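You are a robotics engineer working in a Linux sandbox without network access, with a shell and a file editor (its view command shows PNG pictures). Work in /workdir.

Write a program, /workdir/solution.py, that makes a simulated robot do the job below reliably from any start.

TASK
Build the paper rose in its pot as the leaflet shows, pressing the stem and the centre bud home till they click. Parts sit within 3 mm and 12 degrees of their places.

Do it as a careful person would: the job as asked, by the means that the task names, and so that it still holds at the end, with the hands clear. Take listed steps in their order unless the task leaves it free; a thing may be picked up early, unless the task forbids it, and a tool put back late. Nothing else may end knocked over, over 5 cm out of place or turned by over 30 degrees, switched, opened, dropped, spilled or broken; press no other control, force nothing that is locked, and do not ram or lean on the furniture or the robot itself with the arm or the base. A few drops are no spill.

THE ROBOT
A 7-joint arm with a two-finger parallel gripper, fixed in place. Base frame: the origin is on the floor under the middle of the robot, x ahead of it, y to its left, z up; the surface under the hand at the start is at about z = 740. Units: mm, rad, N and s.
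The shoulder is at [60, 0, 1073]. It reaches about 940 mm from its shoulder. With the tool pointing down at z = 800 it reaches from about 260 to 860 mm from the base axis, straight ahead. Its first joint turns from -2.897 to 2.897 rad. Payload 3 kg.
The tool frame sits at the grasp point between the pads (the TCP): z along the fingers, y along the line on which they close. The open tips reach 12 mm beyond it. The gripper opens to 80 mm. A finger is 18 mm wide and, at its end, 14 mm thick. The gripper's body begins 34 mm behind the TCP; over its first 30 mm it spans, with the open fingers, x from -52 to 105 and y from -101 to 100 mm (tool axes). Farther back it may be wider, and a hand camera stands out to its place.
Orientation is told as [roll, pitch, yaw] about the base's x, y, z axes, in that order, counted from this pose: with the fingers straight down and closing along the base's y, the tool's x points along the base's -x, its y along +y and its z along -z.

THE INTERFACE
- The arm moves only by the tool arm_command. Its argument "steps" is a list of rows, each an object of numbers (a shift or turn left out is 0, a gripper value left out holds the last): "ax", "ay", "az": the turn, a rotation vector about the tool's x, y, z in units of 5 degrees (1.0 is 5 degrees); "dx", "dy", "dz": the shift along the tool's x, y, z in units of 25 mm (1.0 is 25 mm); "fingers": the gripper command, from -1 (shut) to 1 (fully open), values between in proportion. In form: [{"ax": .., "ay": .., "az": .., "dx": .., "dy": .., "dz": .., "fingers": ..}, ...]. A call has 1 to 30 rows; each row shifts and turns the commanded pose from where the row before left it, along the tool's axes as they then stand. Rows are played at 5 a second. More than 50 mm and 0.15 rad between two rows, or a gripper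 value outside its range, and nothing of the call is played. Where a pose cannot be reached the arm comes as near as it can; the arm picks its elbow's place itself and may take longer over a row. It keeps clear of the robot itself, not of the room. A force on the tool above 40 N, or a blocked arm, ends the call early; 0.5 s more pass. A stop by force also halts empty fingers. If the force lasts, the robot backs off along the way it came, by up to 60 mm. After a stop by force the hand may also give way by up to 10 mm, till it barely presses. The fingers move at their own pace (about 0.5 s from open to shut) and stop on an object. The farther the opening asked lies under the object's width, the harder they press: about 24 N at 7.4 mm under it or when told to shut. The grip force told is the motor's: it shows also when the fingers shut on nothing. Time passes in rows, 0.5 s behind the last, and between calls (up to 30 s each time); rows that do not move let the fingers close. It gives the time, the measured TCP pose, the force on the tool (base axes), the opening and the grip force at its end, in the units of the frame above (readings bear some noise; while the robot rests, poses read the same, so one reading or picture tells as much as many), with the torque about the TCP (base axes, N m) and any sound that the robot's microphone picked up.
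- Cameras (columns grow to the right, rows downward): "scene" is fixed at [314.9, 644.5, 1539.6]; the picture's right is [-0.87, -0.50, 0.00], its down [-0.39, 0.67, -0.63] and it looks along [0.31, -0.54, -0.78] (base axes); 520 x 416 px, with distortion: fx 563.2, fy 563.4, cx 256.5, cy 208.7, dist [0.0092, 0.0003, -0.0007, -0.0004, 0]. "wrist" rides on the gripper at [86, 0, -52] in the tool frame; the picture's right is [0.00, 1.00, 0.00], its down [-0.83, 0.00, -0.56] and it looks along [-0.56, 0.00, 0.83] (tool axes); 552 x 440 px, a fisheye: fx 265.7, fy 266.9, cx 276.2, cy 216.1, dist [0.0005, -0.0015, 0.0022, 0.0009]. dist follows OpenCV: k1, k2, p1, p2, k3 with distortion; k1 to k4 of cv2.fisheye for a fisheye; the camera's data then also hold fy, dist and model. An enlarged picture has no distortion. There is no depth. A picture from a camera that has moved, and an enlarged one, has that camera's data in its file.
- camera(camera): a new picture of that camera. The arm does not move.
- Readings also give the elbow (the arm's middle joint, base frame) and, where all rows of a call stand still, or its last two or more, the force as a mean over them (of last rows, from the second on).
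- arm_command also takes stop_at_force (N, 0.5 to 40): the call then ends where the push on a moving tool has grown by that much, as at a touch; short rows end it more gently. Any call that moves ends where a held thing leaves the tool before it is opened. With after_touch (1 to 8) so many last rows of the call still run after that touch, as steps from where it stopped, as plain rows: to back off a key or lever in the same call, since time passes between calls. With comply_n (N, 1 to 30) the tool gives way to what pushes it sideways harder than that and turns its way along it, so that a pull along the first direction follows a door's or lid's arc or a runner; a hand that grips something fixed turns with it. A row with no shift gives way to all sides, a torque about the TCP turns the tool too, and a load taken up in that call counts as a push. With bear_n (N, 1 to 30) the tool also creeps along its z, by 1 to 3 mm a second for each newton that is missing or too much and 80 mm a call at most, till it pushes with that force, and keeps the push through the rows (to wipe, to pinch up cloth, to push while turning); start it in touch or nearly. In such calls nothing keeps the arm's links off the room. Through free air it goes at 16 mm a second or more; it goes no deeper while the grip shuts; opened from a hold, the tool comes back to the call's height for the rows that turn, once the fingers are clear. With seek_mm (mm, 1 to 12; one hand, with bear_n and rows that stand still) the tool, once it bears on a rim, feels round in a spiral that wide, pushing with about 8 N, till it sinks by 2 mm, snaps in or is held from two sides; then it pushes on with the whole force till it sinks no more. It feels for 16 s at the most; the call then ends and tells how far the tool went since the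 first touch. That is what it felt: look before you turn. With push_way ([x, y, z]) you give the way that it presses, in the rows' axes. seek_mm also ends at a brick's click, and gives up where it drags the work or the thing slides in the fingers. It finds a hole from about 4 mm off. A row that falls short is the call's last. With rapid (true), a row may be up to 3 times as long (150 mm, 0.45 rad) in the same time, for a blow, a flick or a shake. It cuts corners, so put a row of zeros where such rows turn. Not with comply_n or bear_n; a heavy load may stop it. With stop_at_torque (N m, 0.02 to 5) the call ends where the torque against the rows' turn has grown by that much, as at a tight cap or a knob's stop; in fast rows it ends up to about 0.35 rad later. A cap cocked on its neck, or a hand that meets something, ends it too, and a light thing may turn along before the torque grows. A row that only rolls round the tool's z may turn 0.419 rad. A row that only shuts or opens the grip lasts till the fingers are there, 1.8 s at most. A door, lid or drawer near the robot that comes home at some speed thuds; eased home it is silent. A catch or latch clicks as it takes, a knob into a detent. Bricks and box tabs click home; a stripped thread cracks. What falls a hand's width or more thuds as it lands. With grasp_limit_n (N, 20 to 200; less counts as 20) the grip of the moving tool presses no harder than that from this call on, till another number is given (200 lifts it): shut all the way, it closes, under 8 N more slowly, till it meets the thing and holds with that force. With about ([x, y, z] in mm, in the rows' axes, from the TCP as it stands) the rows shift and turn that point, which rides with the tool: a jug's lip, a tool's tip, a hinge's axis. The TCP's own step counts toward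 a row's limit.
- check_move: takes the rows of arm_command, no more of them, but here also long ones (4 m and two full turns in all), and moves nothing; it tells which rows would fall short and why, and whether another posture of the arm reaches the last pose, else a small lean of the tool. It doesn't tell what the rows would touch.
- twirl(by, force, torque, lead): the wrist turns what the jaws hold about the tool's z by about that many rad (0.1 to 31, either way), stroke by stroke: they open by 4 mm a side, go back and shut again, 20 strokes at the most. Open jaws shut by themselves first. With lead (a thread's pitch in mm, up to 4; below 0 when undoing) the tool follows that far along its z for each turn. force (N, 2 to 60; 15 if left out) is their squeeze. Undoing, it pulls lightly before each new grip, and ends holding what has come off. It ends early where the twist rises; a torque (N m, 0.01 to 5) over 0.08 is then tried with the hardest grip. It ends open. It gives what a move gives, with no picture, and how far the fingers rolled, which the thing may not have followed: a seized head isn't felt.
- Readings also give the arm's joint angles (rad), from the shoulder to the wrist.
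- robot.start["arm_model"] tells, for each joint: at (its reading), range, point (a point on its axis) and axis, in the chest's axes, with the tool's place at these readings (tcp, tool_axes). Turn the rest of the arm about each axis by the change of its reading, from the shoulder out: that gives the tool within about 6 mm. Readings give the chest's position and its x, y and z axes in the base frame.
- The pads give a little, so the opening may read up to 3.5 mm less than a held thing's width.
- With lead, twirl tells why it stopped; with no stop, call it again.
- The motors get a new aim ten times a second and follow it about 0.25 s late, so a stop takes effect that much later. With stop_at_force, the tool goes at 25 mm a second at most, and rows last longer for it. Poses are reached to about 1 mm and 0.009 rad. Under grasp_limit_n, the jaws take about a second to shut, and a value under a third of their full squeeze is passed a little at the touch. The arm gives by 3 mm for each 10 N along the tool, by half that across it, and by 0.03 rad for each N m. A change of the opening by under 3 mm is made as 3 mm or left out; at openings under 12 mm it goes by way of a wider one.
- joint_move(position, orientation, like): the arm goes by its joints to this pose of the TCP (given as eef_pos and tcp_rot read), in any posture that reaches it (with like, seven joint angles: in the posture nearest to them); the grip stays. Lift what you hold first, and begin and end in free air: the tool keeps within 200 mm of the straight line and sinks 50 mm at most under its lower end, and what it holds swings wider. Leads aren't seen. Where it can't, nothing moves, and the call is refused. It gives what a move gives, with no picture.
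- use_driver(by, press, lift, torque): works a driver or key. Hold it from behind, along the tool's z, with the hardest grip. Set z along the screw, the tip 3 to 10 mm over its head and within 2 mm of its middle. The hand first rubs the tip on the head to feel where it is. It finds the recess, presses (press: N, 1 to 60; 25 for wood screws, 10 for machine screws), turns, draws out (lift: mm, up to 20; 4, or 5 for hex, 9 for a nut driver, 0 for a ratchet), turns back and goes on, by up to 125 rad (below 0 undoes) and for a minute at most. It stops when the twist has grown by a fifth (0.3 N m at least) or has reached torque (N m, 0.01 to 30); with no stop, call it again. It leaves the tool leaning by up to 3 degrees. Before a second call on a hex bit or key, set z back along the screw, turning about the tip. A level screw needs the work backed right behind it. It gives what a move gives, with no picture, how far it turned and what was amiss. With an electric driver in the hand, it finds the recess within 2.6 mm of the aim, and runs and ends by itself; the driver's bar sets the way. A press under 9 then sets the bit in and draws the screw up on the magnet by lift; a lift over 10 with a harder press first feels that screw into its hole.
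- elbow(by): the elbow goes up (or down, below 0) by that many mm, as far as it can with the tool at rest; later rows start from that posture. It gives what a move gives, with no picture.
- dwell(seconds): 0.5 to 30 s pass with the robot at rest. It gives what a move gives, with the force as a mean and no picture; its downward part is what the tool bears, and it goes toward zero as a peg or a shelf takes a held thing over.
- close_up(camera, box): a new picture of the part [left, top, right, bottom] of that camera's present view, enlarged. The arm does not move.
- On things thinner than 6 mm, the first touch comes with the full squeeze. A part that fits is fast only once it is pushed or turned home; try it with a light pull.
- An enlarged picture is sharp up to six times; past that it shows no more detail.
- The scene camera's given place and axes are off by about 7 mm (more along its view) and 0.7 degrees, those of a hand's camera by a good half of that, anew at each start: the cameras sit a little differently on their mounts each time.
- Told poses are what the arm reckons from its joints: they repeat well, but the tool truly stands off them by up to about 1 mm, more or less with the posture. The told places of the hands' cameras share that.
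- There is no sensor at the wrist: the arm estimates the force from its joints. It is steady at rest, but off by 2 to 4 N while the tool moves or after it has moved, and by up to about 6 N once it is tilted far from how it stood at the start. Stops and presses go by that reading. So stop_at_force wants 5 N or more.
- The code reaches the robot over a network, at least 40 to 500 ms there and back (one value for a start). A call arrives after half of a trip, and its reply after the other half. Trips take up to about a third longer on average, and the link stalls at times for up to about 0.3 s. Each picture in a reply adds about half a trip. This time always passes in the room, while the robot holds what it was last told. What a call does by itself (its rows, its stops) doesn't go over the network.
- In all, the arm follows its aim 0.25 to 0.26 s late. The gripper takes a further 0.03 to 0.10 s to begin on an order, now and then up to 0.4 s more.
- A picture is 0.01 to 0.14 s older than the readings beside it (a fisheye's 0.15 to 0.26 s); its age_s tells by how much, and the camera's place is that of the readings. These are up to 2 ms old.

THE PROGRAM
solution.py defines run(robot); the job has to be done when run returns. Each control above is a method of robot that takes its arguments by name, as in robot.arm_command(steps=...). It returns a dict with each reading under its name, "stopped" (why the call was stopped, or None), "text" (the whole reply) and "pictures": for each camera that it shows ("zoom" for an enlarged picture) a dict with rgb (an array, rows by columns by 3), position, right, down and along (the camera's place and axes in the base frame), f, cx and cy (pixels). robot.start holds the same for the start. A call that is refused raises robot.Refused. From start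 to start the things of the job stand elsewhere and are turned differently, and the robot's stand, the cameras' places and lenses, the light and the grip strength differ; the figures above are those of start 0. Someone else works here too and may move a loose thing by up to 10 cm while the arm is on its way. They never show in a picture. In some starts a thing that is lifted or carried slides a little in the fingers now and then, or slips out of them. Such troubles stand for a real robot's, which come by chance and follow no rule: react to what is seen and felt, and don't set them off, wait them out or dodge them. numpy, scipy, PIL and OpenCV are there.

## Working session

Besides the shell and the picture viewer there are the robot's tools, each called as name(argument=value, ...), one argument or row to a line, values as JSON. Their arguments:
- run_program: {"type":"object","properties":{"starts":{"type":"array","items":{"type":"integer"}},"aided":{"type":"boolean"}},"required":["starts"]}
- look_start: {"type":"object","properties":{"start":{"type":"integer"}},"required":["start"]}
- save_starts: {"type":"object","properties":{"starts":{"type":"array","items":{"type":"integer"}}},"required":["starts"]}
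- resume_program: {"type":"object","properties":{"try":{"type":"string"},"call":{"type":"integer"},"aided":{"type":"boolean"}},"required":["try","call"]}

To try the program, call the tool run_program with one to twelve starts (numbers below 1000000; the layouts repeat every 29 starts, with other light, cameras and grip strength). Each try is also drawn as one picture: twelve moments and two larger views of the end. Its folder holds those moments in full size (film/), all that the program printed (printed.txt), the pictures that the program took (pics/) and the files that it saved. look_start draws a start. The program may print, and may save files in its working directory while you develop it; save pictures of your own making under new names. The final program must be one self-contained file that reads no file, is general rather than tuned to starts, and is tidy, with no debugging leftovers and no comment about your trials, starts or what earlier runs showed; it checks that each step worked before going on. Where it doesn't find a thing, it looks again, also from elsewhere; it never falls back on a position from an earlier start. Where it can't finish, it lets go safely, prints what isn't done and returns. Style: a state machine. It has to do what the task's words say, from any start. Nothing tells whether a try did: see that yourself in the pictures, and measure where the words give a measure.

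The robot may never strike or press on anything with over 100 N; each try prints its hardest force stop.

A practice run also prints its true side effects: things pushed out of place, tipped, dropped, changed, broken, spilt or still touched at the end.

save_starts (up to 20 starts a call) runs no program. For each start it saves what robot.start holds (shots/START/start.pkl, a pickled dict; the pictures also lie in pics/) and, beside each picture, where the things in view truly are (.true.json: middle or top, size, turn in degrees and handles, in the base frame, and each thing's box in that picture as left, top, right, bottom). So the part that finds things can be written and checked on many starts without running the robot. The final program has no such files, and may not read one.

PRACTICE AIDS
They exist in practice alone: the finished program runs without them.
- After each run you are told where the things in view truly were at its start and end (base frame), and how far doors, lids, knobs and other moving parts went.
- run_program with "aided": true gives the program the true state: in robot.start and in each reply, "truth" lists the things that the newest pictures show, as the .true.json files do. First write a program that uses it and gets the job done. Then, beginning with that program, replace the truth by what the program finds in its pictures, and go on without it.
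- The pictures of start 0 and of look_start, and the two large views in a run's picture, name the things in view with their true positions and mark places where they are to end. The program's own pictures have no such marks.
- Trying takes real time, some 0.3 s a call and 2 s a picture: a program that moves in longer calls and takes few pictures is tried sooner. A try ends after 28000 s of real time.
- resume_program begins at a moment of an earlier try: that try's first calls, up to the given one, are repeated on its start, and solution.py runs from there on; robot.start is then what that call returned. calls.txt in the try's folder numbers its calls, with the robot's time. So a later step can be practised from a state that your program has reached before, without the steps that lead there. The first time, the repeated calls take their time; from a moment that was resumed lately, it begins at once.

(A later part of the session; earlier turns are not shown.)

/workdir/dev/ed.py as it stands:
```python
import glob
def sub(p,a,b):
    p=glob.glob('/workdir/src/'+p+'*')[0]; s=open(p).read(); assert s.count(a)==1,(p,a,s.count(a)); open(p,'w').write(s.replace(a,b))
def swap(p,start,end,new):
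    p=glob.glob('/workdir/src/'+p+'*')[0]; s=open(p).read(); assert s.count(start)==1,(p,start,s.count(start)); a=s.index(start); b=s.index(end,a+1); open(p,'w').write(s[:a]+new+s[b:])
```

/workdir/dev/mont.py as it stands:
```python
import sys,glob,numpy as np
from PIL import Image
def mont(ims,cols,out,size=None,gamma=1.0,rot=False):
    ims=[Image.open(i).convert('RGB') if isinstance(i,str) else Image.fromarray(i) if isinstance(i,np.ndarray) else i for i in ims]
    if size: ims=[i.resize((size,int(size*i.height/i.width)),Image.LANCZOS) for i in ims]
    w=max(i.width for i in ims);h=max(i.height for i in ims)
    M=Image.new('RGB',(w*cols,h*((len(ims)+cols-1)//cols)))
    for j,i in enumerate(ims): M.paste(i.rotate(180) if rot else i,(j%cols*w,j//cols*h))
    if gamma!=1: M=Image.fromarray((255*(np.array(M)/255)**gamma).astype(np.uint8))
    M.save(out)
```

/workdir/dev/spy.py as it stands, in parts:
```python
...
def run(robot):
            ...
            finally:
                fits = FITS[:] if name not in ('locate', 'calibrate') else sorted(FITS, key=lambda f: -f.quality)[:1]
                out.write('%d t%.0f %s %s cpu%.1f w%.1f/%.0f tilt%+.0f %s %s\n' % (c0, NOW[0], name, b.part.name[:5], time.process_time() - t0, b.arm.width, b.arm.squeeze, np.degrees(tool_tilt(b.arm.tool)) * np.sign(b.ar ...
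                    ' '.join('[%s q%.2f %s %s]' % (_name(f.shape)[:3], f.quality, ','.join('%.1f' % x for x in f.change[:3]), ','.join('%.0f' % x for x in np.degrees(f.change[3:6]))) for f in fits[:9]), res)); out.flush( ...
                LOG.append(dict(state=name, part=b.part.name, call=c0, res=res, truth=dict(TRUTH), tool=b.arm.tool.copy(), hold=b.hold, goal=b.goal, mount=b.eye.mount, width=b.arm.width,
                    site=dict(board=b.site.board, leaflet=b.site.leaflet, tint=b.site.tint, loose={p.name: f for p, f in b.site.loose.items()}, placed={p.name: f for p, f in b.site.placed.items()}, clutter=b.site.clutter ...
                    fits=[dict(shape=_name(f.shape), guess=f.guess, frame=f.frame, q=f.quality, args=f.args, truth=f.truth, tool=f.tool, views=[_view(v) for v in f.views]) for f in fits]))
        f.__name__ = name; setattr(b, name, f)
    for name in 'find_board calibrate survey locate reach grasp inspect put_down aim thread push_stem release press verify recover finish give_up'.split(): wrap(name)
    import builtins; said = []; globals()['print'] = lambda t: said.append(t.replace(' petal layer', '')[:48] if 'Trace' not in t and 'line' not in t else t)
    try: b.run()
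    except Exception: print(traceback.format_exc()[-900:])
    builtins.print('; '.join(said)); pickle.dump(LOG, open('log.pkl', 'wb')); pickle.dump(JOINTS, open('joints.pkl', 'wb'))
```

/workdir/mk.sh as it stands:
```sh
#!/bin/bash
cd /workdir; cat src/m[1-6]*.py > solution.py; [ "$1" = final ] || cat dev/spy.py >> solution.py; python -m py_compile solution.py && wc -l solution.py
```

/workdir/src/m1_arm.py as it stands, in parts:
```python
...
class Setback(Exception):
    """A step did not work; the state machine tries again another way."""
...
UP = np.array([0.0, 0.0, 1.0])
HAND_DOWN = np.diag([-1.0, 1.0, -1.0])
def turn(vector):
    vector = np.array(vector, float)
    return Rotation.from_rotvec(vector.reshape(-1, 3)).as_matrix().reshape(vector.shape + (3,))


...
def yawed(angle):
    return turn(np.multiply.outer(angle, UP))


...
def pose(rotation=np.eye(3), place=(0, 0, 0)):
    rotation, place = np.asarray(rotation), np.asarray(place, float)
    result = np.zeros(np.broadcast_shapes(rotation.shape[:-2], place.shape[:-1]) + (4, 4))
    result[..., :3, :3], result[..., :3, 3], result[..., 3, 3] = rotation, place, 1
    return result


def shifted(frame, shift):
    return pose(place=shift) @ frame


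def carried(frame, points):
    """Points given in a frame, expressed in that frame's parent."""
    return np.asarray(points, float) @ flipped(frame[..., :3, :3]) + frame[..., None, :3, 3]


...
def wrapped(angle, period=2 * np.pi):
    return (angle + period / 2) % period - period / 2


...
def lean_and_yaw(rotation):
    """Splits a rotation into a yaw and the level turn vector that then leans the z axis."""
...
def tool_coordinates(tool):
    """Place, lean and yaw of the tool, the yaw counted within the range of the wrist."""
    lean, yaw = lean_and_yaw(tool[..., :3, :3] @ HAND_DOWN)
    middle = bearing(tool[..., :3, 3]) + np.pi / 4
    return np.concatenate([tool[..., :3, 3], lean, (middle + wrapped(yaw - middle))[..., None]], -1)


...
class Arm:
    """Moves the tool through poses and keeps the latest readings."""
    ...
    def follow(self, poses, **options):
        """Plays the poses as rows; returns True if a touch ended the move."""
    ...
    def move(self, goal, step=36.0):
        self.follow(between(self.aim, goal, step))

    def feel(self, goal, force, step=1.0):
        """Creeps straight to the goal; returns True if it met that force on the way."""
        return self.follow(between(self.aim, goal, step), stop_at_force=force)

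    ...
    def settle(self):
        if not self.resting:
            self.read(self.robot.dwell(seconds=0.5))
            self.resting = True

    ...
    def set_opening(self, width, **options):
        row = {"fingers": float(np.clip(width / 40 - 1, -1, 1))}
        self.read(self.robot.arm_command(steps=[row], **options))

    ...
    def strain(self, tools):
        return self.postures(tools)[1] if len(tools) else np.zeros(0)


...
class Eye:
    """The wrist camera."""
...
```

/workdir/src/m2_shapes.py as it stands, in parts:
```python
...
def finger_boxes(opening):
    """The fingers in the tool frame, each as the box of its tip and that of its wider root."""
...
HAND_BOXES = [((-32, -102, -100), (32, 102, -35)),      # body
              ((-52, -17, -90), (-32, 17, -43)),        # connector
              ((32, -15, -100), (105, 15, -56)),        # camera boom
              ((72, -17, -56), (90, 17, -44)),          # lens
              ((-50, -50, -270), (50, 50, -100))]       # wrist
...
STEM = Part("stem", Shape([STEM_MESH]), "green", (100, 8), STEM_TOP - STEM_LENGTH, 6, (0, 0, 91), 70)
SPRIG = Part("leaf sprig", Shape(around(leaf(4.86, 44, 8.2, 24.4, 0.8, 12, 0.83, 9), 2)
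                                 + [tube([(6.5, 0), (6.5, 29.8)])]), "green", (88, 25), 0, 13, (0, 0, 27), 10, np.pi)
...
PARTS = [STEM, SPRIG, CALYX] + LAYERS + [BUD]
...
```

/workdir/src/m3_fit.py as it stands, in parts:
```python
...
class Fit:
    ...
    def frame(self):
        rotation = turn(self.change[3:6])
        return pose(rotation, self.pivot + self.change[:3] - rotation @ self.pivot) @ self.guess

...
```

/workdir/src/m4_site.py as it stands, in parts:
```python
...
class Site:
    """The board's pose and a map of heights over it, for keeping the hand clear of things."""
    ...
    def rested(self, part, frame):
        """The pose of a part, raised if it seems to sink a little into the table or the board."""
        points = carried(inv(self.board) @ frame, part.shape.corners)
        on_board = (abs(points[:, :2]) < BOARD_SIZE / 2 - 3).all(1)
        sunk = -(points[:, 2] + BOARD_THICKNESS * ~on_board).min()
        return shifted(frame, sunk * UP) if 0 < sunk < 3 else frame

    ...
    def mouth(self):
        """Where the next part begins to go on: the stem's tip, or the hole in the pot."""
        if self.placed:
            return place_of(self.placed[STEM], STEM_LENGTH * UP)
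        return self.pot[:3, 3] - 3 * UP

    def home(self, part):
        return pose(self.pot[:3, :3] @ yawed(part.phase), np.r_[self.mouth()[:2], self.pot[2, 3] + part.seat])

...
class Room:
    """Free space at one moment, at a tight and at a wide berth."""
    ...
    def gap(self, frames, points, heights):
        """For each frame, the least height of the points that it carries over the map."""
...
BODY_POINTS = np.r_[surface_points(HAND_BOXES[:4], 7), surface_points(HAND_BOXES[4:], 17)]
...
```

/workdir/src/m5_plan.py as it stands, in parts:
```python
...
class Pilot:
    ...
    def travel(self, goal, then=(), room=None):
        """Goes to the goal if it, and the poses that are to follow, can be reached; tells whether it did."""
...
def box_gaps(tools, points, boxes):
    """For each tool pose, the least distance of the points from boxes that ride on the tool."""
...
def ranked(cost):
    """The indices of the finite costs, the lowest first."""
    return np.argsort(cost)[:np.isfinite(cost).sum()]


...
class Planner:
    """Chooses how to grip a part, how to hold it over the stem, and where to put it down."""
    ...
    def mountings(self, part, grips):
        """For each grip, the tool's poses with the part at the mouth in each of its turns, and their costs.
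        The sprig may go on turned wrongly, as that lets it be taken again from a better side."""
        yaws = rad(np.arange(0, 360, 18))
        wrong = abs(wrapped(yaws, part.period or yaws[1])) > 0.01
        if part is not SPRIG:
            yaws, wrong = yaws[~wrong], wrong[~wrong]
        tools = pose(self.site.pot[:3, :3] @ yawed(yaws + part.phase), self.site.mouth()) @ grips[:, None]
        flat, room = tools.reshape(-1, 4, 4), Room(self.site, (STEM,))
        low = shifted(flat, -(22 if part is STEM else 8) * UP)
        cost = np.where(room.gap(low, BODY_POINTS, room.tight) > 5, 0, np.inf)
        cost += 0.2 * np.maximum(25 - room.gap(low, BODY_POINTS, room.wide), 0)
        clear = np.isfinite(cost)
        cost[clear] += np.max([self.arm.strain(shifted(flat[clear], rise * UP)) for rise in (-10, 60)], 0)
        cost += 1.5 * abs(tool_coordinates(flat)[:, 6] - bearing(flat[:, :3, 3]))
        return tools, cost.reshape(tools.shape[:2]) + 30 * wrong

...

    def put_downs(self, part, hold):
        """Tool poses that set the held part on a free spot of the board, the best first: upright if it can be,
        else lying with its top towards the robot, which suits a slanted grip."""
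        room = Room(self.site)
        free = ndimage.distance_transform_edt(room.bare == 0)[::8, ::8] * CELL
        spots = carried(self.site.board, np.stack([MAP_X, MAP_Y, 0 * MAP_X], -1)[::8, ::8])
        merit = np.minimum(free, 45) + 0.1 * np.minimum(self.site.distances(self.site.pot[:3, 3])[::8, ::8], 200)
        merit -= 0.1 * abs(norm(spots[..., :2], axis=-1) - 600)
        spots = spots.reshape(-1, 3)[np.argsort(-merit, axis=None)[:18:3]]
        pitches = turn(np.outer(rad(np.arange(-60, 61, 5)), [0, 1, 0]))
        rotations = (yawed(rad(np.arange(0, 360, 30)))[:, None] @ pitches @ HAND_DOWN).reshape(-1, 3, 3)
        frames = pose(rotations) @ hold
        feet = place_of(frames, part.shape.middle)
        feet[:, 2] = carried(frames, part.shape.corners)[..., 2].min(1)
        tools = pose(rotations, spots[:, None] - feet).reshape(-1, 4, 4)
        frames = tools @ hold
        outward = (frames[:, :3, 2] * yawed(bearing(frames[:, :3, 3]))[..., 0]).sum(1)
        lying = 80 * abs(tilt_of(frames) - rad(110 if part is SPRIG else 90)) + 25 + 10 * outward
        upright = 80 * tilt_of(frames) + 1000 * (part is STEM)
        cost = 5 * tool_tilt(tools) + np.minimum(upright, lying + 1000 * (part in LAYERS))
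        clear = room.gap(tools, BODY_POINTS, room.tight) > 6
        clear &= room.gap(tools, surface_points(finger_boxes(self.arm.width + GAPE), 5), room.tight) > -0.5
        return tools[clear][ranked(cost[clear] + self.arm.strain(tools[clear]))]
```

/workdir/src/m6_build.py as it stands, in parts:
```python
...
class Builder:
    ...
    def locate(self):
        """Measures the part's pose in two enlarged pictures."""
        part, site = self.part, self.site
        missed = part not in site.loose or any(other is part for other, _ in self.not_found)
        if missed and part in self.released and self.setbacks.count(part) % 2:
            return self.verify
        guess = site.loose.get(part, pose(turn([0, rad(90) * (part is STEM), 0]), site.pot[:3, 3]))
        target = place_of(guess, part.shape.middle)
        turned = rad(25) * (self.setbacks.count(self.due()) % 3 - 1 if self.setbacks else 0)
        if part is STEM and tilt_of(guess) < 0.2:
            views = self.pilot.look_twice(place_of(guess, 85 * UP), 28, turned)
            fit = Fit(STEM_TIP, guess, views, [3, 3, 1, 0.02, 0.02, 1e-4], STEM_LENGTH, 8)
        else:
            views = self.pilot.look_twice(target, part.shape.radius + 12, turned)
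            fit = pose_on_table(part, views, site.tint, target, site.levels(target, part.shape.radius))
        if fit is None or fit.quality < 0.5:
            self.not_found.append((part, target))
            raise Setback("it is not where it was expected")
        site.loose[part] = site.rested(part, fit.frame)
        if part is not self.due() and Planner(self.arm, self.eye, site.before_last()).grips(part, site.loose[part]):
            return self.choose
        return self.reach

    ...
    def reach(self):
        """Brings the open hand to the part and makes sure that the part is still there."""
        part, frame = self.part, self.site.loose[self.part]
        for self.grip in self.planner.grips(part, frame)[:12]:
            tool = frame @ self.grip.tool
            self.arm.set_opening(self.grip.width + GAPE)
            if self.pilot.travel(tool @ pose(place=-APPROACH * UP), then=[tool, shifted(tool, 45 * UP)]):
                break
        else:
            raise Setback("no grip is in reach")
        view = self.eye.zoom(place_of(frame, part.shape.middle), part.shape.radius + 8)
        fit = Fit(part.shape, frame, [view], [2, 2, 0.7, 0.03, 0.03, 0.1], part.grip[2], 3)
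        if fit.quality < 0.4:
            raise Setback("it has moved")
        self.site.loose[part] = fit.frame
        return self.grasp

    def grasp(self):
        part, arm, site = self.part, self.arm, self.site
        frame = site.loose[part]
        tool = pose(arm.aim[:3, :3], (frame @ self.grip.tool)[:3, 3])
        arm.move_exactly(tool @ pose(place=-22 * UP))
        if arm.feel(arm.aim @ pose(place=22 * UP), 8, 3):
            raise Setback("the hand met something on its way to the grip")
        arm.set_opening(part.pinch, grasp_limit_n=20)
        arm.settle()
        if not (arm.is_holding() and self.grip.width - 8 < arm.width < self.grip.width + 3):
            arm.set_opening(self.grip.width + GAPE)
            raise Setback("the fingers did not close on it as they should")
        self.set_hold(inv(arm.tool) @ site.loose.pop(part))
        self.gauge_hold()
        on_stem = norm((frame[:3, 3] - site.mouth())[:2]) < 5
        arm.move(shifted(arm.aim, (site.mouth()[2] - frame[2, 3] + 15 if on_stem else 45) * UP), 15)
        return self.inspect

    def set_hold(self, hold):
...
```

```bash
cd /workdir/dev; cat > e1.py <<'EOF'
from ed import *
sub('m5','''    def put_downs(self, part, hold):''','''    def nudges(self, frame):
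        """Arcs round the stem on which the shut fingertips push a leaf of the sprig to its place, the best first."""
        home, room = self.site.home(SPRIG), Room(self.site, (STEM, SPRIG))
        error = wrapped(lean_and_yaw(home[:3, :3].T @ frame[:3, :3])[1], np.pi)
        turns = np.sign(error) * np.arange(0, abs(error) + rad(20), rad(3))[::-1]
        arcs, cost = [], []
        for leaf_yaw, lean, flip in product((0, np.pi), (25, 33), (0, np.pi)):
            touch = pose(turn([0, rad(lean), 0]) @ HAND_DOWN @ yawed(flip), (28, 26 * np.sign(error), 22))
            arcs.append(home @ pose(yawed(leaf_yaw + turns)) @ touch)
            clear = room.gap(arcs[-1], BODY_POINTS, room.tight).min() > 5
            unbroken = abs(np.diff(tool_coordinates(arcs[-1])[:, 6])).max() < 1
            cost.append(self.arm.strain(arcs[-1][::3]).max() + 0.1 * lean if clear and unbroken else np.inf)
        return [arcs[index] for index in ranked(np.array(cost))]

    def put_downs(self, part, hold):''')
sub('m5','''        The sprig may go on turned wrongly, as that lets it be taken again from a better side."""''','''        The sprig may go on turned wrongly, as it can be pushed round afterwards."""''')
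sub('m6','''        site.loose[part] = fit.frame
        return self.reach

    def fit_on_rose''','''        site.loose[part] = fit.frame
        return self.nudge if part is SPRIG and high < 2.2 else self.reach

    def nudge(self):
        """Turns the sprig on the stem till its leaves point the right way."""
        arm, site = self.arm, self.site
        arm.set_opening(0)
        for arc in self.planner.nudges(site.loose[SPRIG]):
            if self.pilot.travel(shifted(arc[0], 35 * UP), then=arc[::3]):
                break
        else:
            raise Setback("its leaves cannot be reached to turn it")
        if arm.feel(arc[0], 8, 4) or arm.follow(arc, stop_at_force=12):
            raise Setback("it cannot be turned")
        arm.settle()
        arm.follow(arc[-2:-6:-1])
        arm.move(shifted(arm.aim, 35 * UP))
        site.loose[SPRIG] = site.home(SPRIG)
        return self.verify

    def fit_on_rose''')
sub('m6','''        site.loose[part] = site.rested(part, fit.frame)
''','''        site.loose[part] = site.rested(part, fit.frame)
        if part is SPRIG and site.is_on_stem(fit.frame):
            return self.verify
''')
sub('m6','''        on_stem = norm((frame[:3, 3] - site.mouth())[:2]) < 5
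        arm.move(shifted(arm.aim, (site.mouth()[2] - frame[2, 3] + 15 if on_stem else 45) * UP), 15)''','''        arm.move(shifted(arm.aim, (site.mouth()[2] - frame[2, 3] + 15 if site.is_on_stem(frame) else 45) * UP), 15)''')
sub('m4','''    def home(self, part):''','''    def is_on_stem(self, frame):
        return norm((frame[:3, 3] - self.mouth())[:2]) < 5

    def home(self, part):''')
EOF
python e1.py; sed -i 's/press verify recover/press verify nudge recover/' spy.py
cat > t_nudge.py <<'EOF'
from lib import *
class Rb: start=pickle.load(open('/workdir/shots/0/start.pkl','rb'))
arm=Arm(Rb); eye=Eye(arm)
for r in sorted(glob.glob('/workdir/runs/02[1-38]_start*/log.pkl')):
    L=pickle.load(open(r,'rb'))
    e=next((e for e in L if e['state']=='verify' and e['part']=='leaf sprig'),None)
    if e is None: continue
    s=Site(e['site']['board']); N={p.name:p for p in PARTS}
    s.leaflet=e['site']['leaflet']; s.clutter=e['site']['clutter']; s.loose={N[k]:v for k,v in e['site']['loose'].items() if k!='leaf sprig'}; s.placed={STEM:e['site']['placed']['stem']}
    P=Planner(arm,eye,s); o=[]
    for d in (-88,-55,-15,15,55,88):
        f=s.home(SPRIG)@pose(yawed(rad(d))); a=P.nudges(f); o.append(len(a))
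        if a:
            a=a[0]; stem=carried(s.placed[STEM],np.outer(np.arange(99),UP)); B=HAND_BOXES+finger_boxes(0)
            g=(box_gaps(a,stem,B).min(), box_gaps(a[:1],carried(f,SPRIG.shape.points),B)[0], box_gaps(a[-1:],carried(s.home(SPRIG),SPRIG.shape.points),B)[0], arm.strain(a).max())
    print(r.split('/')[3],o,np.round(g,1),s.pot[:2,3].round())
EOF
OMP_NUM_THREADS=1 python t_nudge.py
```

```text
021_start0 [1, 2, 2, 2, 2, 2] [13.8  5.4  0.   3. ] [657. 190.]
021_start1 [2, 2, 4, 3, 2, 2] [12.5  5.4  0.   inf] [578. 493.]
022_start0 [1, 2, 2, 2, 2, 2] [13.8  5.4  0.   3. ] [657. 190.]
022_start2 [2, 2, 4, 2, 2, 2] [13.8  5.4  0.   0.7] [435. 636.]
022_start3 [2, 3, 5, 4, 3, 2] [13.8  5.4  0.   0.3] [657.  91.]
022_start4 [2, 3, 6, 6, 3, 2] [13.8  5.4  0.   0.3] [658.  40.]
022_start5 [2, 2, 2, 2, 2, 2] [13.8  5.4  0.   1.6] [708. 190.]
022_start6 [2, 2, 4, 2, 2, 2] [13.8  5.4  0.  11.4] [706.  91.]
022_start7 [3, 3, 6, 6, 3, 3] [13.8  5.4  0.   0.3] [706.  40.]
022_start8 [2, 2, 4, 2, 2, 2] [13.8  5.4  0.  10.5] [507. 565.]
023_start10 [1, 2, 4, 2, 2, 1] [13.8  5.4  0.  12.5] [657.  89.]
023_start11 [2, 2, 4, 4, 2, 2] [13.8  5.4  0.  10.7] [757.  90.]
023_start12 [2, 2, 4, 2, 2, 2] [13.8  5.4  0.   5.5] [807. 141.]
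023_start13 [2, 2, 4, 2, 2, 2] [13.8  5.4  0.   7. ] [472. 598.]
023_start14 [2, 2, 4, 4, 2, 2] [13.8  5.4  0.  10.5] [506. 563.]
023_start15 [3, 3, 3, 4, 3, 3] [13.8  5.4  0.   1.6] [708. 190.]
023_start16 [2, 2, 4, 2, 2, 2] [13.8  5.4  0.   0.7] [436. 634.]
023_start9 [3, 3, 6, 6, 4, 4] [12.4  5.4  0.   1.8] [707. 140.]
028_start10 [1, 2, 4, 2, 2, 1] [13.8  5.4  0.  12.5] [657.  89.]
028_start20 [2, 3, 4, 6, 4, 4] [12.4  5.4  0.   0.4] [657. 141.]
028_start7 [3, 3, 6, 6, 3, 3] [13.8  5.4  0.   0.3] [706.  40.]
028_start9 [3, 3, 6, 6, 4, 4] [12.4  5.4  0.   1.7] [707. 140.]
```

```bash
cd /workdir; sed -i 's/self.arm.strain(arcs\[-1\]\[::3\]).max()/self.arm.strain(arcs[-1]).max()/' src/m5_plan.py; ./mk.sh
```

```text
1915 solution.py
```

run_program(
  starts=[7,10,20,27,28,17],
  aided=true,
)

```text
start 7: the program ran to its end; ended at 1099 s after 937 calls; force stops 0; side effects: none; picture: runs/029_start7/film.png
truly, at the start (base frame, mm): leaf sprig middle [766.0, 333.0, 764.0], turned -60.0 degrees; green calyx middle [591.0, 124.0, 759.0], turned -22.0 degrees; white petal layer middle [711.0, -130.0, 760.0], turned -168.0 degrees; cream petal layer middle [575.0, 246.0, 760.0], turned 144.0 degrees; pale pink petal layer middle [558.0, -142.0, 760.0], turned 114.0 degrees; deep pink petal layer middle [663.0, -43.0, 760.0], turned 67.0 degrees; red petal layer middle [545.0, -204.0, 760.0], turned 146.0 degrees; rose stem middle [737.0, 145.0, 798.0], turned -90.0 degrees; centre bud middle [629.0, 26.0, 757.0], turned 28.0 degrees
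truly, at the end (base frame, mm): leaf sprig middle [707.0, 40.0, 814.0], turned 90.0 degrees; green calyx middle [709.0, 40.0, 839.0], turned -18.0 degrees; white petal layer middle [707.0, 40.0, 860.0], turned 125.0 degrees; cream petal layer middle [707.0, 40.0, 863.0], turned -17.0 degrees; pale pink petal layer middle [707.0, 40.0, 866.0], turned 54.0 degrees; deep pink petal layer middle [707.0, 40.0, 869.0], turned -14.0 degrees; red petal layer middle [627.0, 65.0, 760.0], turned 58.0 degrees; centre bud middle [707.0, 40.0, 880.0], turned 63.0 degrees; plaster-filled flower pot middle [707.0, 40.0, 774.0], turned -90.0 degrees; rose project board middle [667.0, 40.0, 754.0], turned -90.0 degrees; rose leaflet middle [944.0, 42.0, 873.0], turned -88.0 degrees
pale pink: it has moved; pale pink: a move ended early: stopped in row 6:; red: a move ended early: stopped in row 3: the h; red: it has turned in the hand; red: it has turned in the hand; red: it has turned in the hand; centre bud: it has turned in the hand; The rose is built.

start 10: the program ran to its end; ended at 2324 s after 2010 calls; force stops 1, the hardest at 40 N; side effects: none; picture: runs/029_start10/film.png
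truly, at the start (base frame, mm): leaf sprig middle [460.0, 247.0, 752.0], turned -105.0 degrees; green calyx middle [577.0, 305.0, 759.0], turned 157.0 degrees; white petal layer middle [722.0, -173.0, 760.0], turned 152.0 degrees; cream petal layer middle [506.0, 132.0, 760.0], turned 116.0 degrees; pale pink petal layer middle [681.0, -81.0, 760.0], turned -132.0 degrees; deep pink petal layer middle [611.0, 180.0, 760.0], turned 151.0 degrees; red petal layer middle [403.0, -158.0, 751.0], turned 92.0 degrees; rose stem middle [687.0, 195.0, 798.0], turned -90.0 degrees; centre bud middle [578.0, 27.0, 757.0], turned 126.0 degrees; plaster-filled flower pot middle [657.0, 90.0, 774.0], turned -90.0 degrees; rose project board middle [617.0, 90.0, 754.0], turned -90.0 degrees; rose leaflet middle [868.0, 135.0, 873.0], turned -88.0 degrees
truly, at the end (base frame, mm): leaf sprig middle [657.0, 89.0, 814.0], turned 92.0 degrees; white petal layer middle [657.0, 90.0, 860.0], turned -89.0 degrees; cream petal layer middle [657.0, 90.0, 863.0], turned 53.0 degrees; pale pink petal layer middle [657.0, 90.0, 866.0], turned -158.0 degrees; deep pink petal layer middle [657.0, 90.0, 869.0], turned -161.0 degrees; red petal layer middle [657.0, 90.0, 872.0], turned 127.0 degrees; centre bud middle [657.0, 90.0, 880.0], turned -160.0 degrees; plaster-filled flower pot middle [657.0, 90.0, 774.0], turned -90.0 degrees; rose project board middle [617.0, 90.0, 754.0], turned -90.0 degrees; rose leaflet middle [868.0, 135.0, 873.0], turned -88.0 degrees
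calyx: a move ended early: the held thing left t; calyx: a move ended early: the held thing left t; calyx: a move ended early: stopped in row 18: th; calyx: a move ended early: the held thing left t; calyx: the fingers did not close on it as they s; calyx: a move ended early: the held thing left t; cream: a move ended early: stopped in row 6: the; The rose is built.

start 20: the program ran to its end; ended at 696 s after 660 calls; force stops 0; side effects: none; picture: runs/029_start20/film.png
truly, at the start (base frame, mm): leaf sprig middle [460.0, 331.0, 752.0], turned -71.0 degrees; green calyx middle [542.0, 154.0, 759.0], turned -120.0 degrees; white petal layer middle [707.0, -68.0, 760.0], turned -63.0 degrees; cream petal layer middle [729.0, 242.0, 760.0], turned -91.0 degrees; pale pink petal layer middle [598.0, -118.0, 760.0], turned 92.0 degrees; deep pink petal layer middle [538.0, -47.0, 760.0], turned -84.0 degrees; red petal layer middle [612.0, 53.0, 760.0], turned 162.0 degrees; rose stem middle [687.0, 245.0, 798.0], turned -90.0 degrees; centre bud middle [588.0, 102.0, 757.0], turned 64.0 degrees; plaster-filled flower pot middle [657.0, 140.0, 774.0], turned -90.0 degrees; rose project board middle [617.0, 140.0, 754.0], turned -90.0 degrees
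truly, at the end (base frame, mm): leaf sprig middle [657.0, 140.0, 814.0], turned 94.0 degrees; green calyx middle [657.0, 138.0, 839.0], turned -90.0 degrees; white petal layer middle [657.0, 140.0, 860.0], turned -18.0 degrees; cream petal layer middle [657.0, 140.0, 863.0], turned -91.0 degrees; pale pink petal layer middle [657.0, 140.0, 866.0], turned 124.0 degrees; deep pink petal layer middle [657.0, 140.0, 869.0], turned -162.0 degrees; red petal layer middle [657.0, 140.0, 872.0], turned 126.0 degrees; centre bud middle [657.0, 140.0, 880.0], turned -176.0 degrees; plaster-filled flower pot middle [657.0, 140.0, 774.0], turned -90.0 degrees; rose project board middle [617.0, 140.0, 754.0], turned -90.0 degrees; rose leaflet middle [905.0, 119.0, 873.0], turned -92.0 degrees
The rose is built.

start 27: the program ran to its end; ended at 794 s after 621 calls; force stops 0; side effects: none; picture: runs/029_start27/film.png
truly, at the start (base frame, mm): leaf sprig middle [459.0, 351.0, 752.0], turned -120.0 degrees; green calyx middle [647.0, 242.0, 759.0], turned 154.0 degrees; white petal layer middle [542.0, -220.0, 756.0], turned -154.0 degrees; cream petal layer middle [600.0, 364.0, 760.0], turned 36.0 degrees; pale pink petal layer middle [609.0, -123.0, 760.0], turned -159.0 degrees; deep pink petal layer middle [517.0, -126.0, 760.0], turned 180.0 degrees; red petal layer middle [632.0, 180.0, 760.0], turned -90.0 degrees; rose stem middle [687.0, 195.0, 798.0], turned -90.0 degrees; centre bud middle [547.0, 115.0, 757.0], turned 84.0 degrees; plaster-filled flower pot middle [657.0, 90.0, 774.0], turned -90.0 degrees; rose project board middle [617.0, 90.0, 754.0], turned -90.0 degrees
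truly, at the end (base frame, mm): leaf sprig middle [657.0, 90.0, 814.0], turned 93.0 degrees; green calyx middle [658.0, 91.0, 839.0], turned 54.0 degrees; white petal layer middle [657.0, 90.0, 860.0], turned 126.0 degrees; cream petal layer middle [657.0, 90.0, 863.0], turned -17.0 degrees; pale pink petal layer middle [657.0, 90.0, 866.0], turned 54.0 degrees; deep pink petal layer middle [657.0, 90.0, 869.0], turned -162.0 degrees; red petal layer middle [657.0, 90.0, 872.0], turned -17.0 degrees; centre bud middle [657.0, 90.0, 880.0], turned -149.0 degrees; plaster-filled flower pot middle [657.0, 90.0, 774.0], turned -90.0 degrees; rose project board middle [617.0, 90.0, 754.0], turned -90.0 degrees; rose leaflet middle [899.0, 73.0, 873.0], turned -85.0 degrees
The rose is built.

start 28: the program ran to its end; ended at 803 s after 727 calls; force stops 0; side effects: none; picture: runs/029_start28/film.png
truly, at the start (base frame, mm): leaf sprig middle [174.0, 834.0, 752.0], turned -140.0 degrees; green calyx middle [276.0, 810.0, 759.0], turned 132.0 degrees; white petal layer middle [379.0, 395.0, 751.0], turned -18.0 degrees; cream petal layer middle [322.0, 674.0, 760.0], turned 161.0 degrees; pale pink petal layer middle [558.0, 602.0, 760.0], turned 75.0 degrees; deep pink petal layer middle [632.0, 535.0, 760.0], turned -71.0 degrees; red petal layer middle [534.0, 332.0, 760.0], turned 147.0 degrees; rose stem middle [383.0, 730.0, 798.0], turned -45.0 degrees; centre bud middle [393.0, 542.0, 757.0], turned 89.0 degrees; plaster-filled flower pot middle [436.0, 634.0, 774.0], turned -45.0 degrees; rose project board middle [408.0, 606.0, 754.0], turned -45.0 degrees
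truly, at the end (base frame, mm): leaf sprig middle [436.0, 634.0, 814.0], turned 138.0 degrees; white petal layer middle [436.0, 634.0, 860.0], turned 169.0 degrees; cream petal layer middle [436.0, 634.0, 863.0], turned 28.0 degrees; pale pink petal layer middle [436.0, 634.0, 866.0], turned 97.0 degrees; deep pink petal layer middle [436.0, 634.0, 869.0], turned -45.0 degrees; red petal layer middle [436.0, 634.0, 872.0], turned 97.0 degrees; centre bud middle [436.0, 634.0, 880.0], turned -89.0 degrees; plaster-filled flower pot middle [436.0, 634.0, 774.0], turned -45.0 degrees; rose project board middle [408.0, 606.0, 754.0], turned -45.0 degrees; rose leaflet middle [571.0, 842.0, 873.0], turned -48.0 degrees
The rose is built.

start 17: the program ran to its end; ended at 818 s after 622 calls; force stops 0; side effects: none; picture: runs/029_start17/film.png
truly, at the start (base frame, mm): leaf sprig middle [364.0, 489.0, 764.0], turned -108.0 degrees; green calyx middle [607.0, 577.0, 759.0], turned 46.0 degrees; white petal layer middle [648.0, 502.0, 760.0], turned -87.0 degrees; cream petal layer middle [282.0, 564.0, 760.0], turned 103.0 degrees; pale pink petal layer middle [409.0, 405.0, 755.0], turned 141.0 degrees; deep pink petal layer middle [379.0, 315.0, 751.0], turned -137.0 degrees; red petal layer middle [597.0, 321.0, 760.0], turned -88.0 degrees; rose stem middle [419.0, 694.0, 798.0], turned -45.0 degrees; centre bud middle [431.0, 528.0, 757.0], turned 77.0 degrees; plaster-filled flower pot middle [472.0, 599.0, 774.0], turned -45.0 degrees; rose project board middle [443.0, 571.0, 754.0], turned -45.0 degrees
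truly, at the end (base frame, mm): leaf sprig middle [472.0, 599.0, 814.0], turned 130.0 degrees; green calyx middle [473.0, 600.0, 839.0], turned 28.0 degrees; white petal layer middle [471.0, 599.0, 860.0], turned -47.0 degrees; cream petal layer middle [472.0, 599.0, 863.0], turned 171.0 degrees; pale pink petal layer middle [472.0, 599.0, 866.0], turned -46.0 degrees; deep pink petal layer middle [472.0, 599.0, 869.0], turned 99.0 degrees; red petal layer middle [471.0, 599.0, 872.0], turned 171.0 degrees; centre bud middle [472.0, 599.0, 880.0], turned -45.0 degrees; plaster-filled flower pot middle [472.0, 599.0, 774.0], turned -45.0 degrees; rose project board middle [443.0, 571.0, 754.0], turned -45.0 degrees; rose leaflet middle [673.0, 730.0, 873.0], turned -49.0 degrees
The rose is built.
```

```bash
cd /workdir; grep -n "" runs/029_start7/trace.txt | sed -n '/locate red/,$p' | cut -d: -f2- | cut -c1-250 | head -90
```

```text
559 t658 locate red p cpu1.4 w43.2/0 tilt+0 [red q0.84 -0.2,-0.1,0.2 0,0,3] 
568 t664 reach red p cpu0.9 w37.2/0 tilt+0 [red q0.88 -0.4,0.5,0.4 -1,-0,-1] 
      call 580 {} z819.8 ['stopped in row 3: the held thing left the tool; the commanded pose is now the measured one']
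573 t674 grasp red p cpu0.3 w19.8/0 tilt+0 [red q0.76 -0.0,-0.3,0.1 1,-0,-1] SETBACK a move ended early: stopped in row 3: the held thing left the tool; the commanded pose is now the measured one
580 t676 recover red p cpu0.0 w19.8/0 tilt+0  
582 t689 survey red p cpu0.6 w19.8/0 tilt+15  
594 t700 locate red p cpu1.4 w19.8/0 tilt+0 [red q0.82 0.3,0.5,-0.1 5,-4,2] 
603 t708 reach red p cpu0.9 w35.8/0 tilt+0 [red q0.87 -0.6,-0.3,0.5 0,0,-0] 
609 t723 grasp red p cpu0.4 w24.4/18 tilt+0 [red q0.85 0.2,0.8,0.4 -1,1,2] 
621 t724 inspect red p cpu0.3 w24.4/17 tilt+0 [red q0.84 -0.0,0.8,0.5 -1,1,2] 
623 t734 aim red p cpu0.6 w24.4/16 tilt-2 [tip q0.90 -0.2,0.1,-0.0 -0,0,0] 
631 t738 thread red p cpu0.5 w24.4/17 tilt-2 [red q0.82 -0.9,-0.1,-3.2 1,0,1] SETBACK it has turned in the hand
635 t739 recover red p cpu0.0 w24.4/16 tilt-1  
636 t740 inspect red p cpu0.4 w24.4/17 tilt-2 [red q0.82 0.4,0.0,-0.4 0,0,-0] 
638 t740 aim red p cpu0.4 w24.4/17 tilt-2  
638 t755 put_down red p cpu0.5 w35.2/0 tilt+0  
645 t762 locate red p cpu1.4 w35.2/0 tilt+0 [red q0.85 -0.8,0.2,-0.6 -2,9,19] 
653 t768 reach red p cpu1.0 w35.2/0 tilt-0 [red q0.87 0.3,-0.8,0.3 -1,0,-0] 
658 t782 grasp red p cpu0.4 w24.4/18 tilt-0 [red q0.83 0.9,0.5,0.6 -1,1,2] 
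670 t783 inspect red p cpu0.3 w24.4/18 tilt-0 [red q0.84 0.6,0.5,0.8 -1,1,2] 
672 t795 aim red p cpu0.7 w24.4/17 tilt-2 [tip q0.91 -0.2,-0.1,0.3 -0,0,-0] 
681 t799 thread red p cpu0.5 w24.4/17 tilt-2 [red q0.84 -1.0,-0.1,-2.8 1,-0,1] SETBACK it has turned in the hand
685 t801 recover red p cpu0.0 w24.4/17 tilt-2  
686 t814 put_down red p cpu0.6 w35.2/0 tilt+0  
693 t824 locate red p cpu1.7 w35.2/0 tilt+0 [red q0.84 -1.0,0.2,-0.6 1,10,-17] 
703 t832 reach red p cpu1.1 w35.2/0 tilt-0 [red q0.87 0.3,-0.7,0.4 -0,-0,-1] 
710 t842 grasp red p cpu0.4 w24.4/19 tilt-0 [red q0.84 1.0,0.6,0.2 -0,1,1] 
717 t843 inspect red p cpu0.3 w24.4/18 tilt-0 [red q0.84 0.5,0.6,0.7 -0,1,1] 
719 t855 aim red p cpu0.7 w24.4/18 tilt-2 [tip q0.92 -0.3,0.1,0.1 -0,0,0] 
728 t859 thread red p cpu0.5 w24.4/18 tilt-2 [red q0.83 -0.6,-0.1,-2.4 0,-1,1] SETBACK it has turned in the hand
732 t860 recover red p cpu0.0 w24.4/18 tilt-2  
733 t862 inspect red p cpu0.4 w24.4/17 tilt-2 [red q0.85 0.2,-0.0,-0.2 0,0,0] 
735 t862 aim red p cpu0.5 w24.4/17 tilt-2  
735 t876 put_down red p cpu0.5 w35.2/0 tilt-0  
742 t882 locate red p cpu1.5 w35.2/0 tilt-0 [red q0.84 -0.8,-0.2,-0.4 -2,9,16] 
750 t892 reach red p cpu1.1 w35.2/0 tilt+0 [red q0.89 -0.3,0.7,0.2 -0,-0,-0] 
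757 t902 grasp red p cpu0.4 w24.4/17 tilt+0 [red q0.84 -0.3,0.4,0.3 1,0,-0] 
764 t903 inspect red p cpu0.4 w24.4/17 tilt+0 [red q0.83 -0.2,0.3,0.2 1,1,-1] 
766 t913 aim red p cpu0.8 w24.4/17 tilt-1 [tip q0.90 -0.2,0.0,0.2 -0,-0,0] 
      feel False [-0.4 -0.2  5.8]
      feel False [ 0.1  0.2 -3.5]
      feel False [ 0.3  0.3 -2.3]
774 t928 thread red p cpu0.8 w24.4/17 tilt+1 [red q0.86 -0.4,0.2,0.3 1,-0,0] [red q0.79 0.3,0.0,-0.2 -0,0,-0] 
788 t931 release red p cpu0.1 w35.6/0 tilt+1  
790 t937 verify red p cpu0.6 w35.6/0 tilt+0 [red q0.80 -0.4,-0.0,-0.2 -0,0,1] 
798 t944 locate centr cpu0.8 w35.6/0 tilt+0 [cen q0.94 0.2,0.3,-0.2 10,-14,5] 
806 t952 reach centr cpu0.5 w24.4/0 tilt-23 [cen q0.97 -0.9,-0.3,-0.3 -0,0,-0] 
812 t961 grasp centr cpu0.1 w15.6/19 tilt-23 [cen q0.97 -0.3,0.7,-0.4 -0,-1,-2] 
819 t962 inspect centr cpu0.1 w15.6/19 tilt-23 [cen q0.94 -0.3,0.7,-0.4 -0,-1,-2] 
821 t976 aim centr cpu0.9 w15.6/19 tilt+43 [tip q0.89 -0.3,-0.2,-0.1 -0,0,-0] 
      feel False [0.5 0.4 5.8]
      feel True [-0.2 -0.5  3.5]
      feel False [ 0.3 -0.1  5.6]
      feel True [-0.7 -0.6  3.3]
      feel False [-0.2  0.2  6.1]
      feel True [0.7 0.5 3. ]
      feel False [ 1.3 -0.4  5.2]
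      feel True [ 1.3 -0.6  2.6]
832 t1045 thread centr cpu5.1 w15.6/19 tilt+51 [cen q0.78 0.4,0.5,0.7 -0,2,-2] [cen q0.78 0.4,0.5,0.7 -0,2,-2] [cen q0.79 0.5,1.4,1.0 -0,2,-5] [cen q0.00 0.0,0.0,0.0 0,0,0] [cen q0.73 0.8,-0.0,1.3 0,2,3] [cen q0.83 -0.9,0.0,-1.1 -0,-4,0] [cen q0.75 1
898 t1049 recover centr cpu0.0 w15.6/18 tilt+51  
899 t1050 inspect centr cpu0.2 w15.6/19 tilt+51 [cen q0.94 0.5,0.1,-0.1 -0,-1,0] 
901 t1064 aim centr cpu2.5 w15.6/19 tilt+75 [tip q0.00 0.0,0.0,0.0 0,0,0] [ros q0.63 -0.7,0.6,-0.3 -0,0,0] 
      feel False [ 0.1 -0.3  5.9]
      feel False [-0.7 -0.2 -4.6]
      feel False [-0.7 -0.2 -4.4]
912 t1080 thread centr cpu0.6 w15.6/19 tilt+75 [cen q0.96 0.0,-0.0,-0.0 -0,-0,0] [cen q0.76 0.8,0.9,1.5 -0,2,-4] 
924 t1082 release centr cpu0.0 w25.6/0 tilt+75  
926 t1082 verify centr cpu0.0 w25.6/0 tilt+75  
      call 933 {'stop_at_force': 12} z908.1 ['heard: snap', 'stopped in row 24: the force on the tool changed by as much as was asked; the commanded pose now lies on the r']
926 t1097 press centr cpu0.2 w0.0/25 tilt-0  
935 t1099 finish centr cpu0.0 w79.6/0 tilt-0  
```

```bash
cd /workdir; cat > dev/tt.py <<'EOF'
from lib import *
L=pickle.load(open('/workdir/runs/%s/log.pkl'%sys.argv[1],'rb')); name=sys.argv[2]
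for e in L:
    if e['call']>=int(sys.argv[3]) and e['call']<=int(sys.argv[4]):
        t=next((v for k,v in e['truth'].items() if name in k),None)
        s=''
        if e['hold'] is not None: s='held base '+str((e['tool']@e['hold'])[:3,3].round(1))
        print(e['call'],e['state'],e['part'][:5],t and (t['centre'],t.get('yaw'),t.get('tilt')),'tcp',e['tool'][:3,3].round(1),s,e['res'][:40])
EOF
cd dev; python tt.py 029_start7 red 609 940; grep -n "swing off\|call" ../runs/029_start7/trace.txt | tail -12 | cut -c1-200
```

```text
609 grasp red p ([544.0, -205.0, 805.0], 135.0, 2) tcp [ 543.  -205.4  820.2] held base [ 543.  -205.8  794.1] 
621 inspect red p ([544.0, -205.0, 805.0], 135.0, 2) tcp [ 543.2 -205.4  820.2] held base [ 542.5 -204.9  793.6] 
623 aim red p ([767.0, 109.0, 935.0], 126.0, 1) tcp [765.7 108.3 946.9] held base [765.7 108.6 920.3] 
631 thread red p ([708.0, 41.0, 914.0], 126.0, 1) tcp [706.5  40.4 926.1] held base [707.4  40.8 902.7] SETBACK it has turned in the hand
635 recover red p ([708.0, 41.0, 944.0], 126.0, 1) tcp [706.6  40.4 956.3] held base [707.5  40.7 932.9] 
636 inspect red p ([708.0, 41.0, 944.0], 126.0, 1) tcp [706.7  40.4 956.4] held base [707.2  40.6 933.3] 
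638 aim red p ([708.0, 41.0, 944.0], 126.0, 1) tcp [706.7  40.4 956.4] held base [707.2  40.6 933.3] 
638 put_down red p ([610.0, -135.0, 760.0], -135.0, 0) tcp [ 610.6 -136.4  801.5]  
645 locate red p ([610.0, -135.0, 760.0], -135.0, 0) tcp [661.4 -70.4 852.2]  
653 reach red p ([610.0, -135.0, 760.0], -135.0, 0) tcp [ 609.2 -134.6  815.2]  
658 grasp red p ([609.0, -136.0, 805.0], -136.0, 2) tcp [ 609.5 -135.7  820. ] held base [ 609.6 -135.8  794.2] 
670 inspect red p ([609.0, -136.0, 805.0], -136.0, 2) tcp [ 609.6 -135.8  819.7] held base [ 609.4 -137.1  793.1] 
672 aim red p ([765.0, 108.0, 936.0], 125.0, 1) tcp [764.7 107.5 947.8] held base [764.1 107.6 921.2] 
681 thread red p ([707.0, 40.0, 915.0], 126.0, 1) tcp [707.   40.1 926.5] held base [707.4  40.3 902.7] SETBACK it has turned in the hand
685 recover red p ([707.0, 40.0, 945.0], 126.0, 1) tcp [707.   40.1 956.7] held base [707.5  40.3 932.9] 
686 put_down red p ([610.0, -136.0, 760.0], -135.0, 0) tcp [ 610.  -136.1  801.5]  
693 locate red p ([610.0, -136.0, 760.0], -135.0, 0) tcp [607.6 -52.5 851.6]  
703 reach red p ([610.0, -136.0, 760.0], -135.0, 0) tcp [ 609.7 -135.7  815.1]  
710 grasp red p ([610.0, -137.0, 805.0], -136.0, 1) tcp [ 609.8 -136.5  820. ] held base [ 609.8 -136.4  794.3] 
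717 inspect red p ([610.0, -137.0, 805.0], -136.0, 1) tcp [ 610.  -136.4  819.9] held base [ 609.7 -137.4  793.5] 
719 aim red p ([765.0, 107.0, 936.0], 126.0, 1) tcp [765.  107.2 948.2] held base [764.7 107.4 921.8] 
728 thread red p ([707.0, 41.0, 914.0], 126.0, 1) tcp [706.4  40.8 925.9] held base [706.8  41.1 901.9] SETBACK it has turned in the hand
732 recover red p ([707.0, 41.0, 944.0], 126.0, 1) tcp [706.5  40.4 956.2] held base [706.9  40.7 932.2] 
733 inspect red p ([707.0, 41.0, 944.0], 126.0, 1) tcp [706.5  40.4 956.2] held base [706.6  40.5 932.3] 
735 aim red p ([707.0, 41.0, 944.0], 126.0, 1) tcp [706.5  40.4 956.2] held base [706.6  40.5 932.3] 
735 put_down red p ([610.0, -136.0, 760.0], -164.0, 0) tcp [ 610.3 -135.6  801.5]  
742 locate red p ([610.0, -136.0, 760.0], -164.0, 0) tcp [684.3 -98.  851.1]  
750 reach red p ([610.0, -136.0, 760.0], -164.0, 0) tcp [ 609.3 -135.9  815.3]  
757 grasp red p ([610.0, -135.0, 806.0], -164.0, 1) tcp [ 609.  -134.3  820.5] held base [ 609.1 -134.3  795.1] 
764 inspect red p ([610.0, -135.0, 806.0], -164.0, 1) tcp [ 609.1 -134.4  820.2] held base [ 609.3 -134.3  794.6] 
766 aim red p ([771.0, 104.0, 933.0], -90.0, 0) tcp [770.4 103.3 946.9] held base [770.5 103.7 921.3] 
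774 thread red p ([707.0, 40.0, 881.0], -90.0, 1) tcp [705.7  39.  895.5] held base [706.   39.7 869.6] 
788 release red p ([707.0, 40.0, 872.0], -90.0, 0) tcp [705.2  39.1 925.3]  
790 verify red p ([707.0, 40.0, 872.0], -90.0, 0) tcp [789.4  -5.6 947.4]  
798 locate centr ([707.0, 40.0, 872.0], -90.0, 0) tcp [625.6 119.6 935.1]  
806 reach centr ([707.0, 40.0, 872.0], -90.0, 0) tcp [603.    9.5 802.4]  
812 grasp centr ([707.0, 40.0, 872.0], -90.0, 0) tcp [615.4  16.6 809.9] held base [641.8  30.6 800.4] 
819 inspect centr ([707.0, 40.0, 872.0], -90.0, 0) tcp [615.6  16.8 810. ] held base [641.3  32.4 801.6] 
821 aim centr ([707.0, 40.0, 872.0], -90.0, 0) tcp [737.7 -35.9 897.8] held base [740.1 -40.1 867. ] 
832 thread centr ([707.0, 36.0, 898.0], -74.0, 13) tcp [707.2  34.2 931.6] held base [708.7  30.2 896.6] SETBACK it has turned in the hand
898 recover centr ([707.0, 35.0, 928.0], -73.0, 13) tcp [707.5  33.9 961.4] held base [709.   29.9 926.4] 
899 inspect centr ([707.0, 35.0, 928.0], -73.0, 13) tcp [707.4  34.  961.3] held base [708.9  29.9 926.8] 
901 aim centr ([627.0, 65.0, 760.0], 58.0, 0) tcp [625.2 112.9 876.7] held base [623.1 102.9 843.5] 
912 thread centr ([627.0, 65.0, 760.0], 58.0, 0) tcp [707.9  49.8 900.2] held base [705.9  39.9 867. ] 
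924 release centr ([627.0, 65.0, 760.0], 58.0, 0) tcp [707.6  50.7 930.5]  
926 verify centr ([627.0, 65.0, 760.0], 58.0, 0) tcp [707.6  50.7 930.5]  
926 press centr ([627.0, 65.0, 760.0], 58.0, 0) tcp [705.9  40.  937.2]  
935 finish centr ([627.0, 65.0, 760.0], 58.0, 0) tcp [705.1  39.8 987.8]  
13:      call 95 {'stop_at_force': 20} z866.6 ['heard: snap']
72:      call 425 {} z947.0 ['heard: thud', 'stopped in row 6: the held thing left the tool; the commanded pose is now the measured one']
100:      call 580 {} z819.8 ['stopped in row 3: the held thing left the tool; the commanded pose is now the measured one']
166:      call 933 {'stop_at_force': 12} z908.1 ['heard: snap', 'stopped in row 24: the force on the tool changed by as much as was asked; the commanded pose now lies on the r']
```

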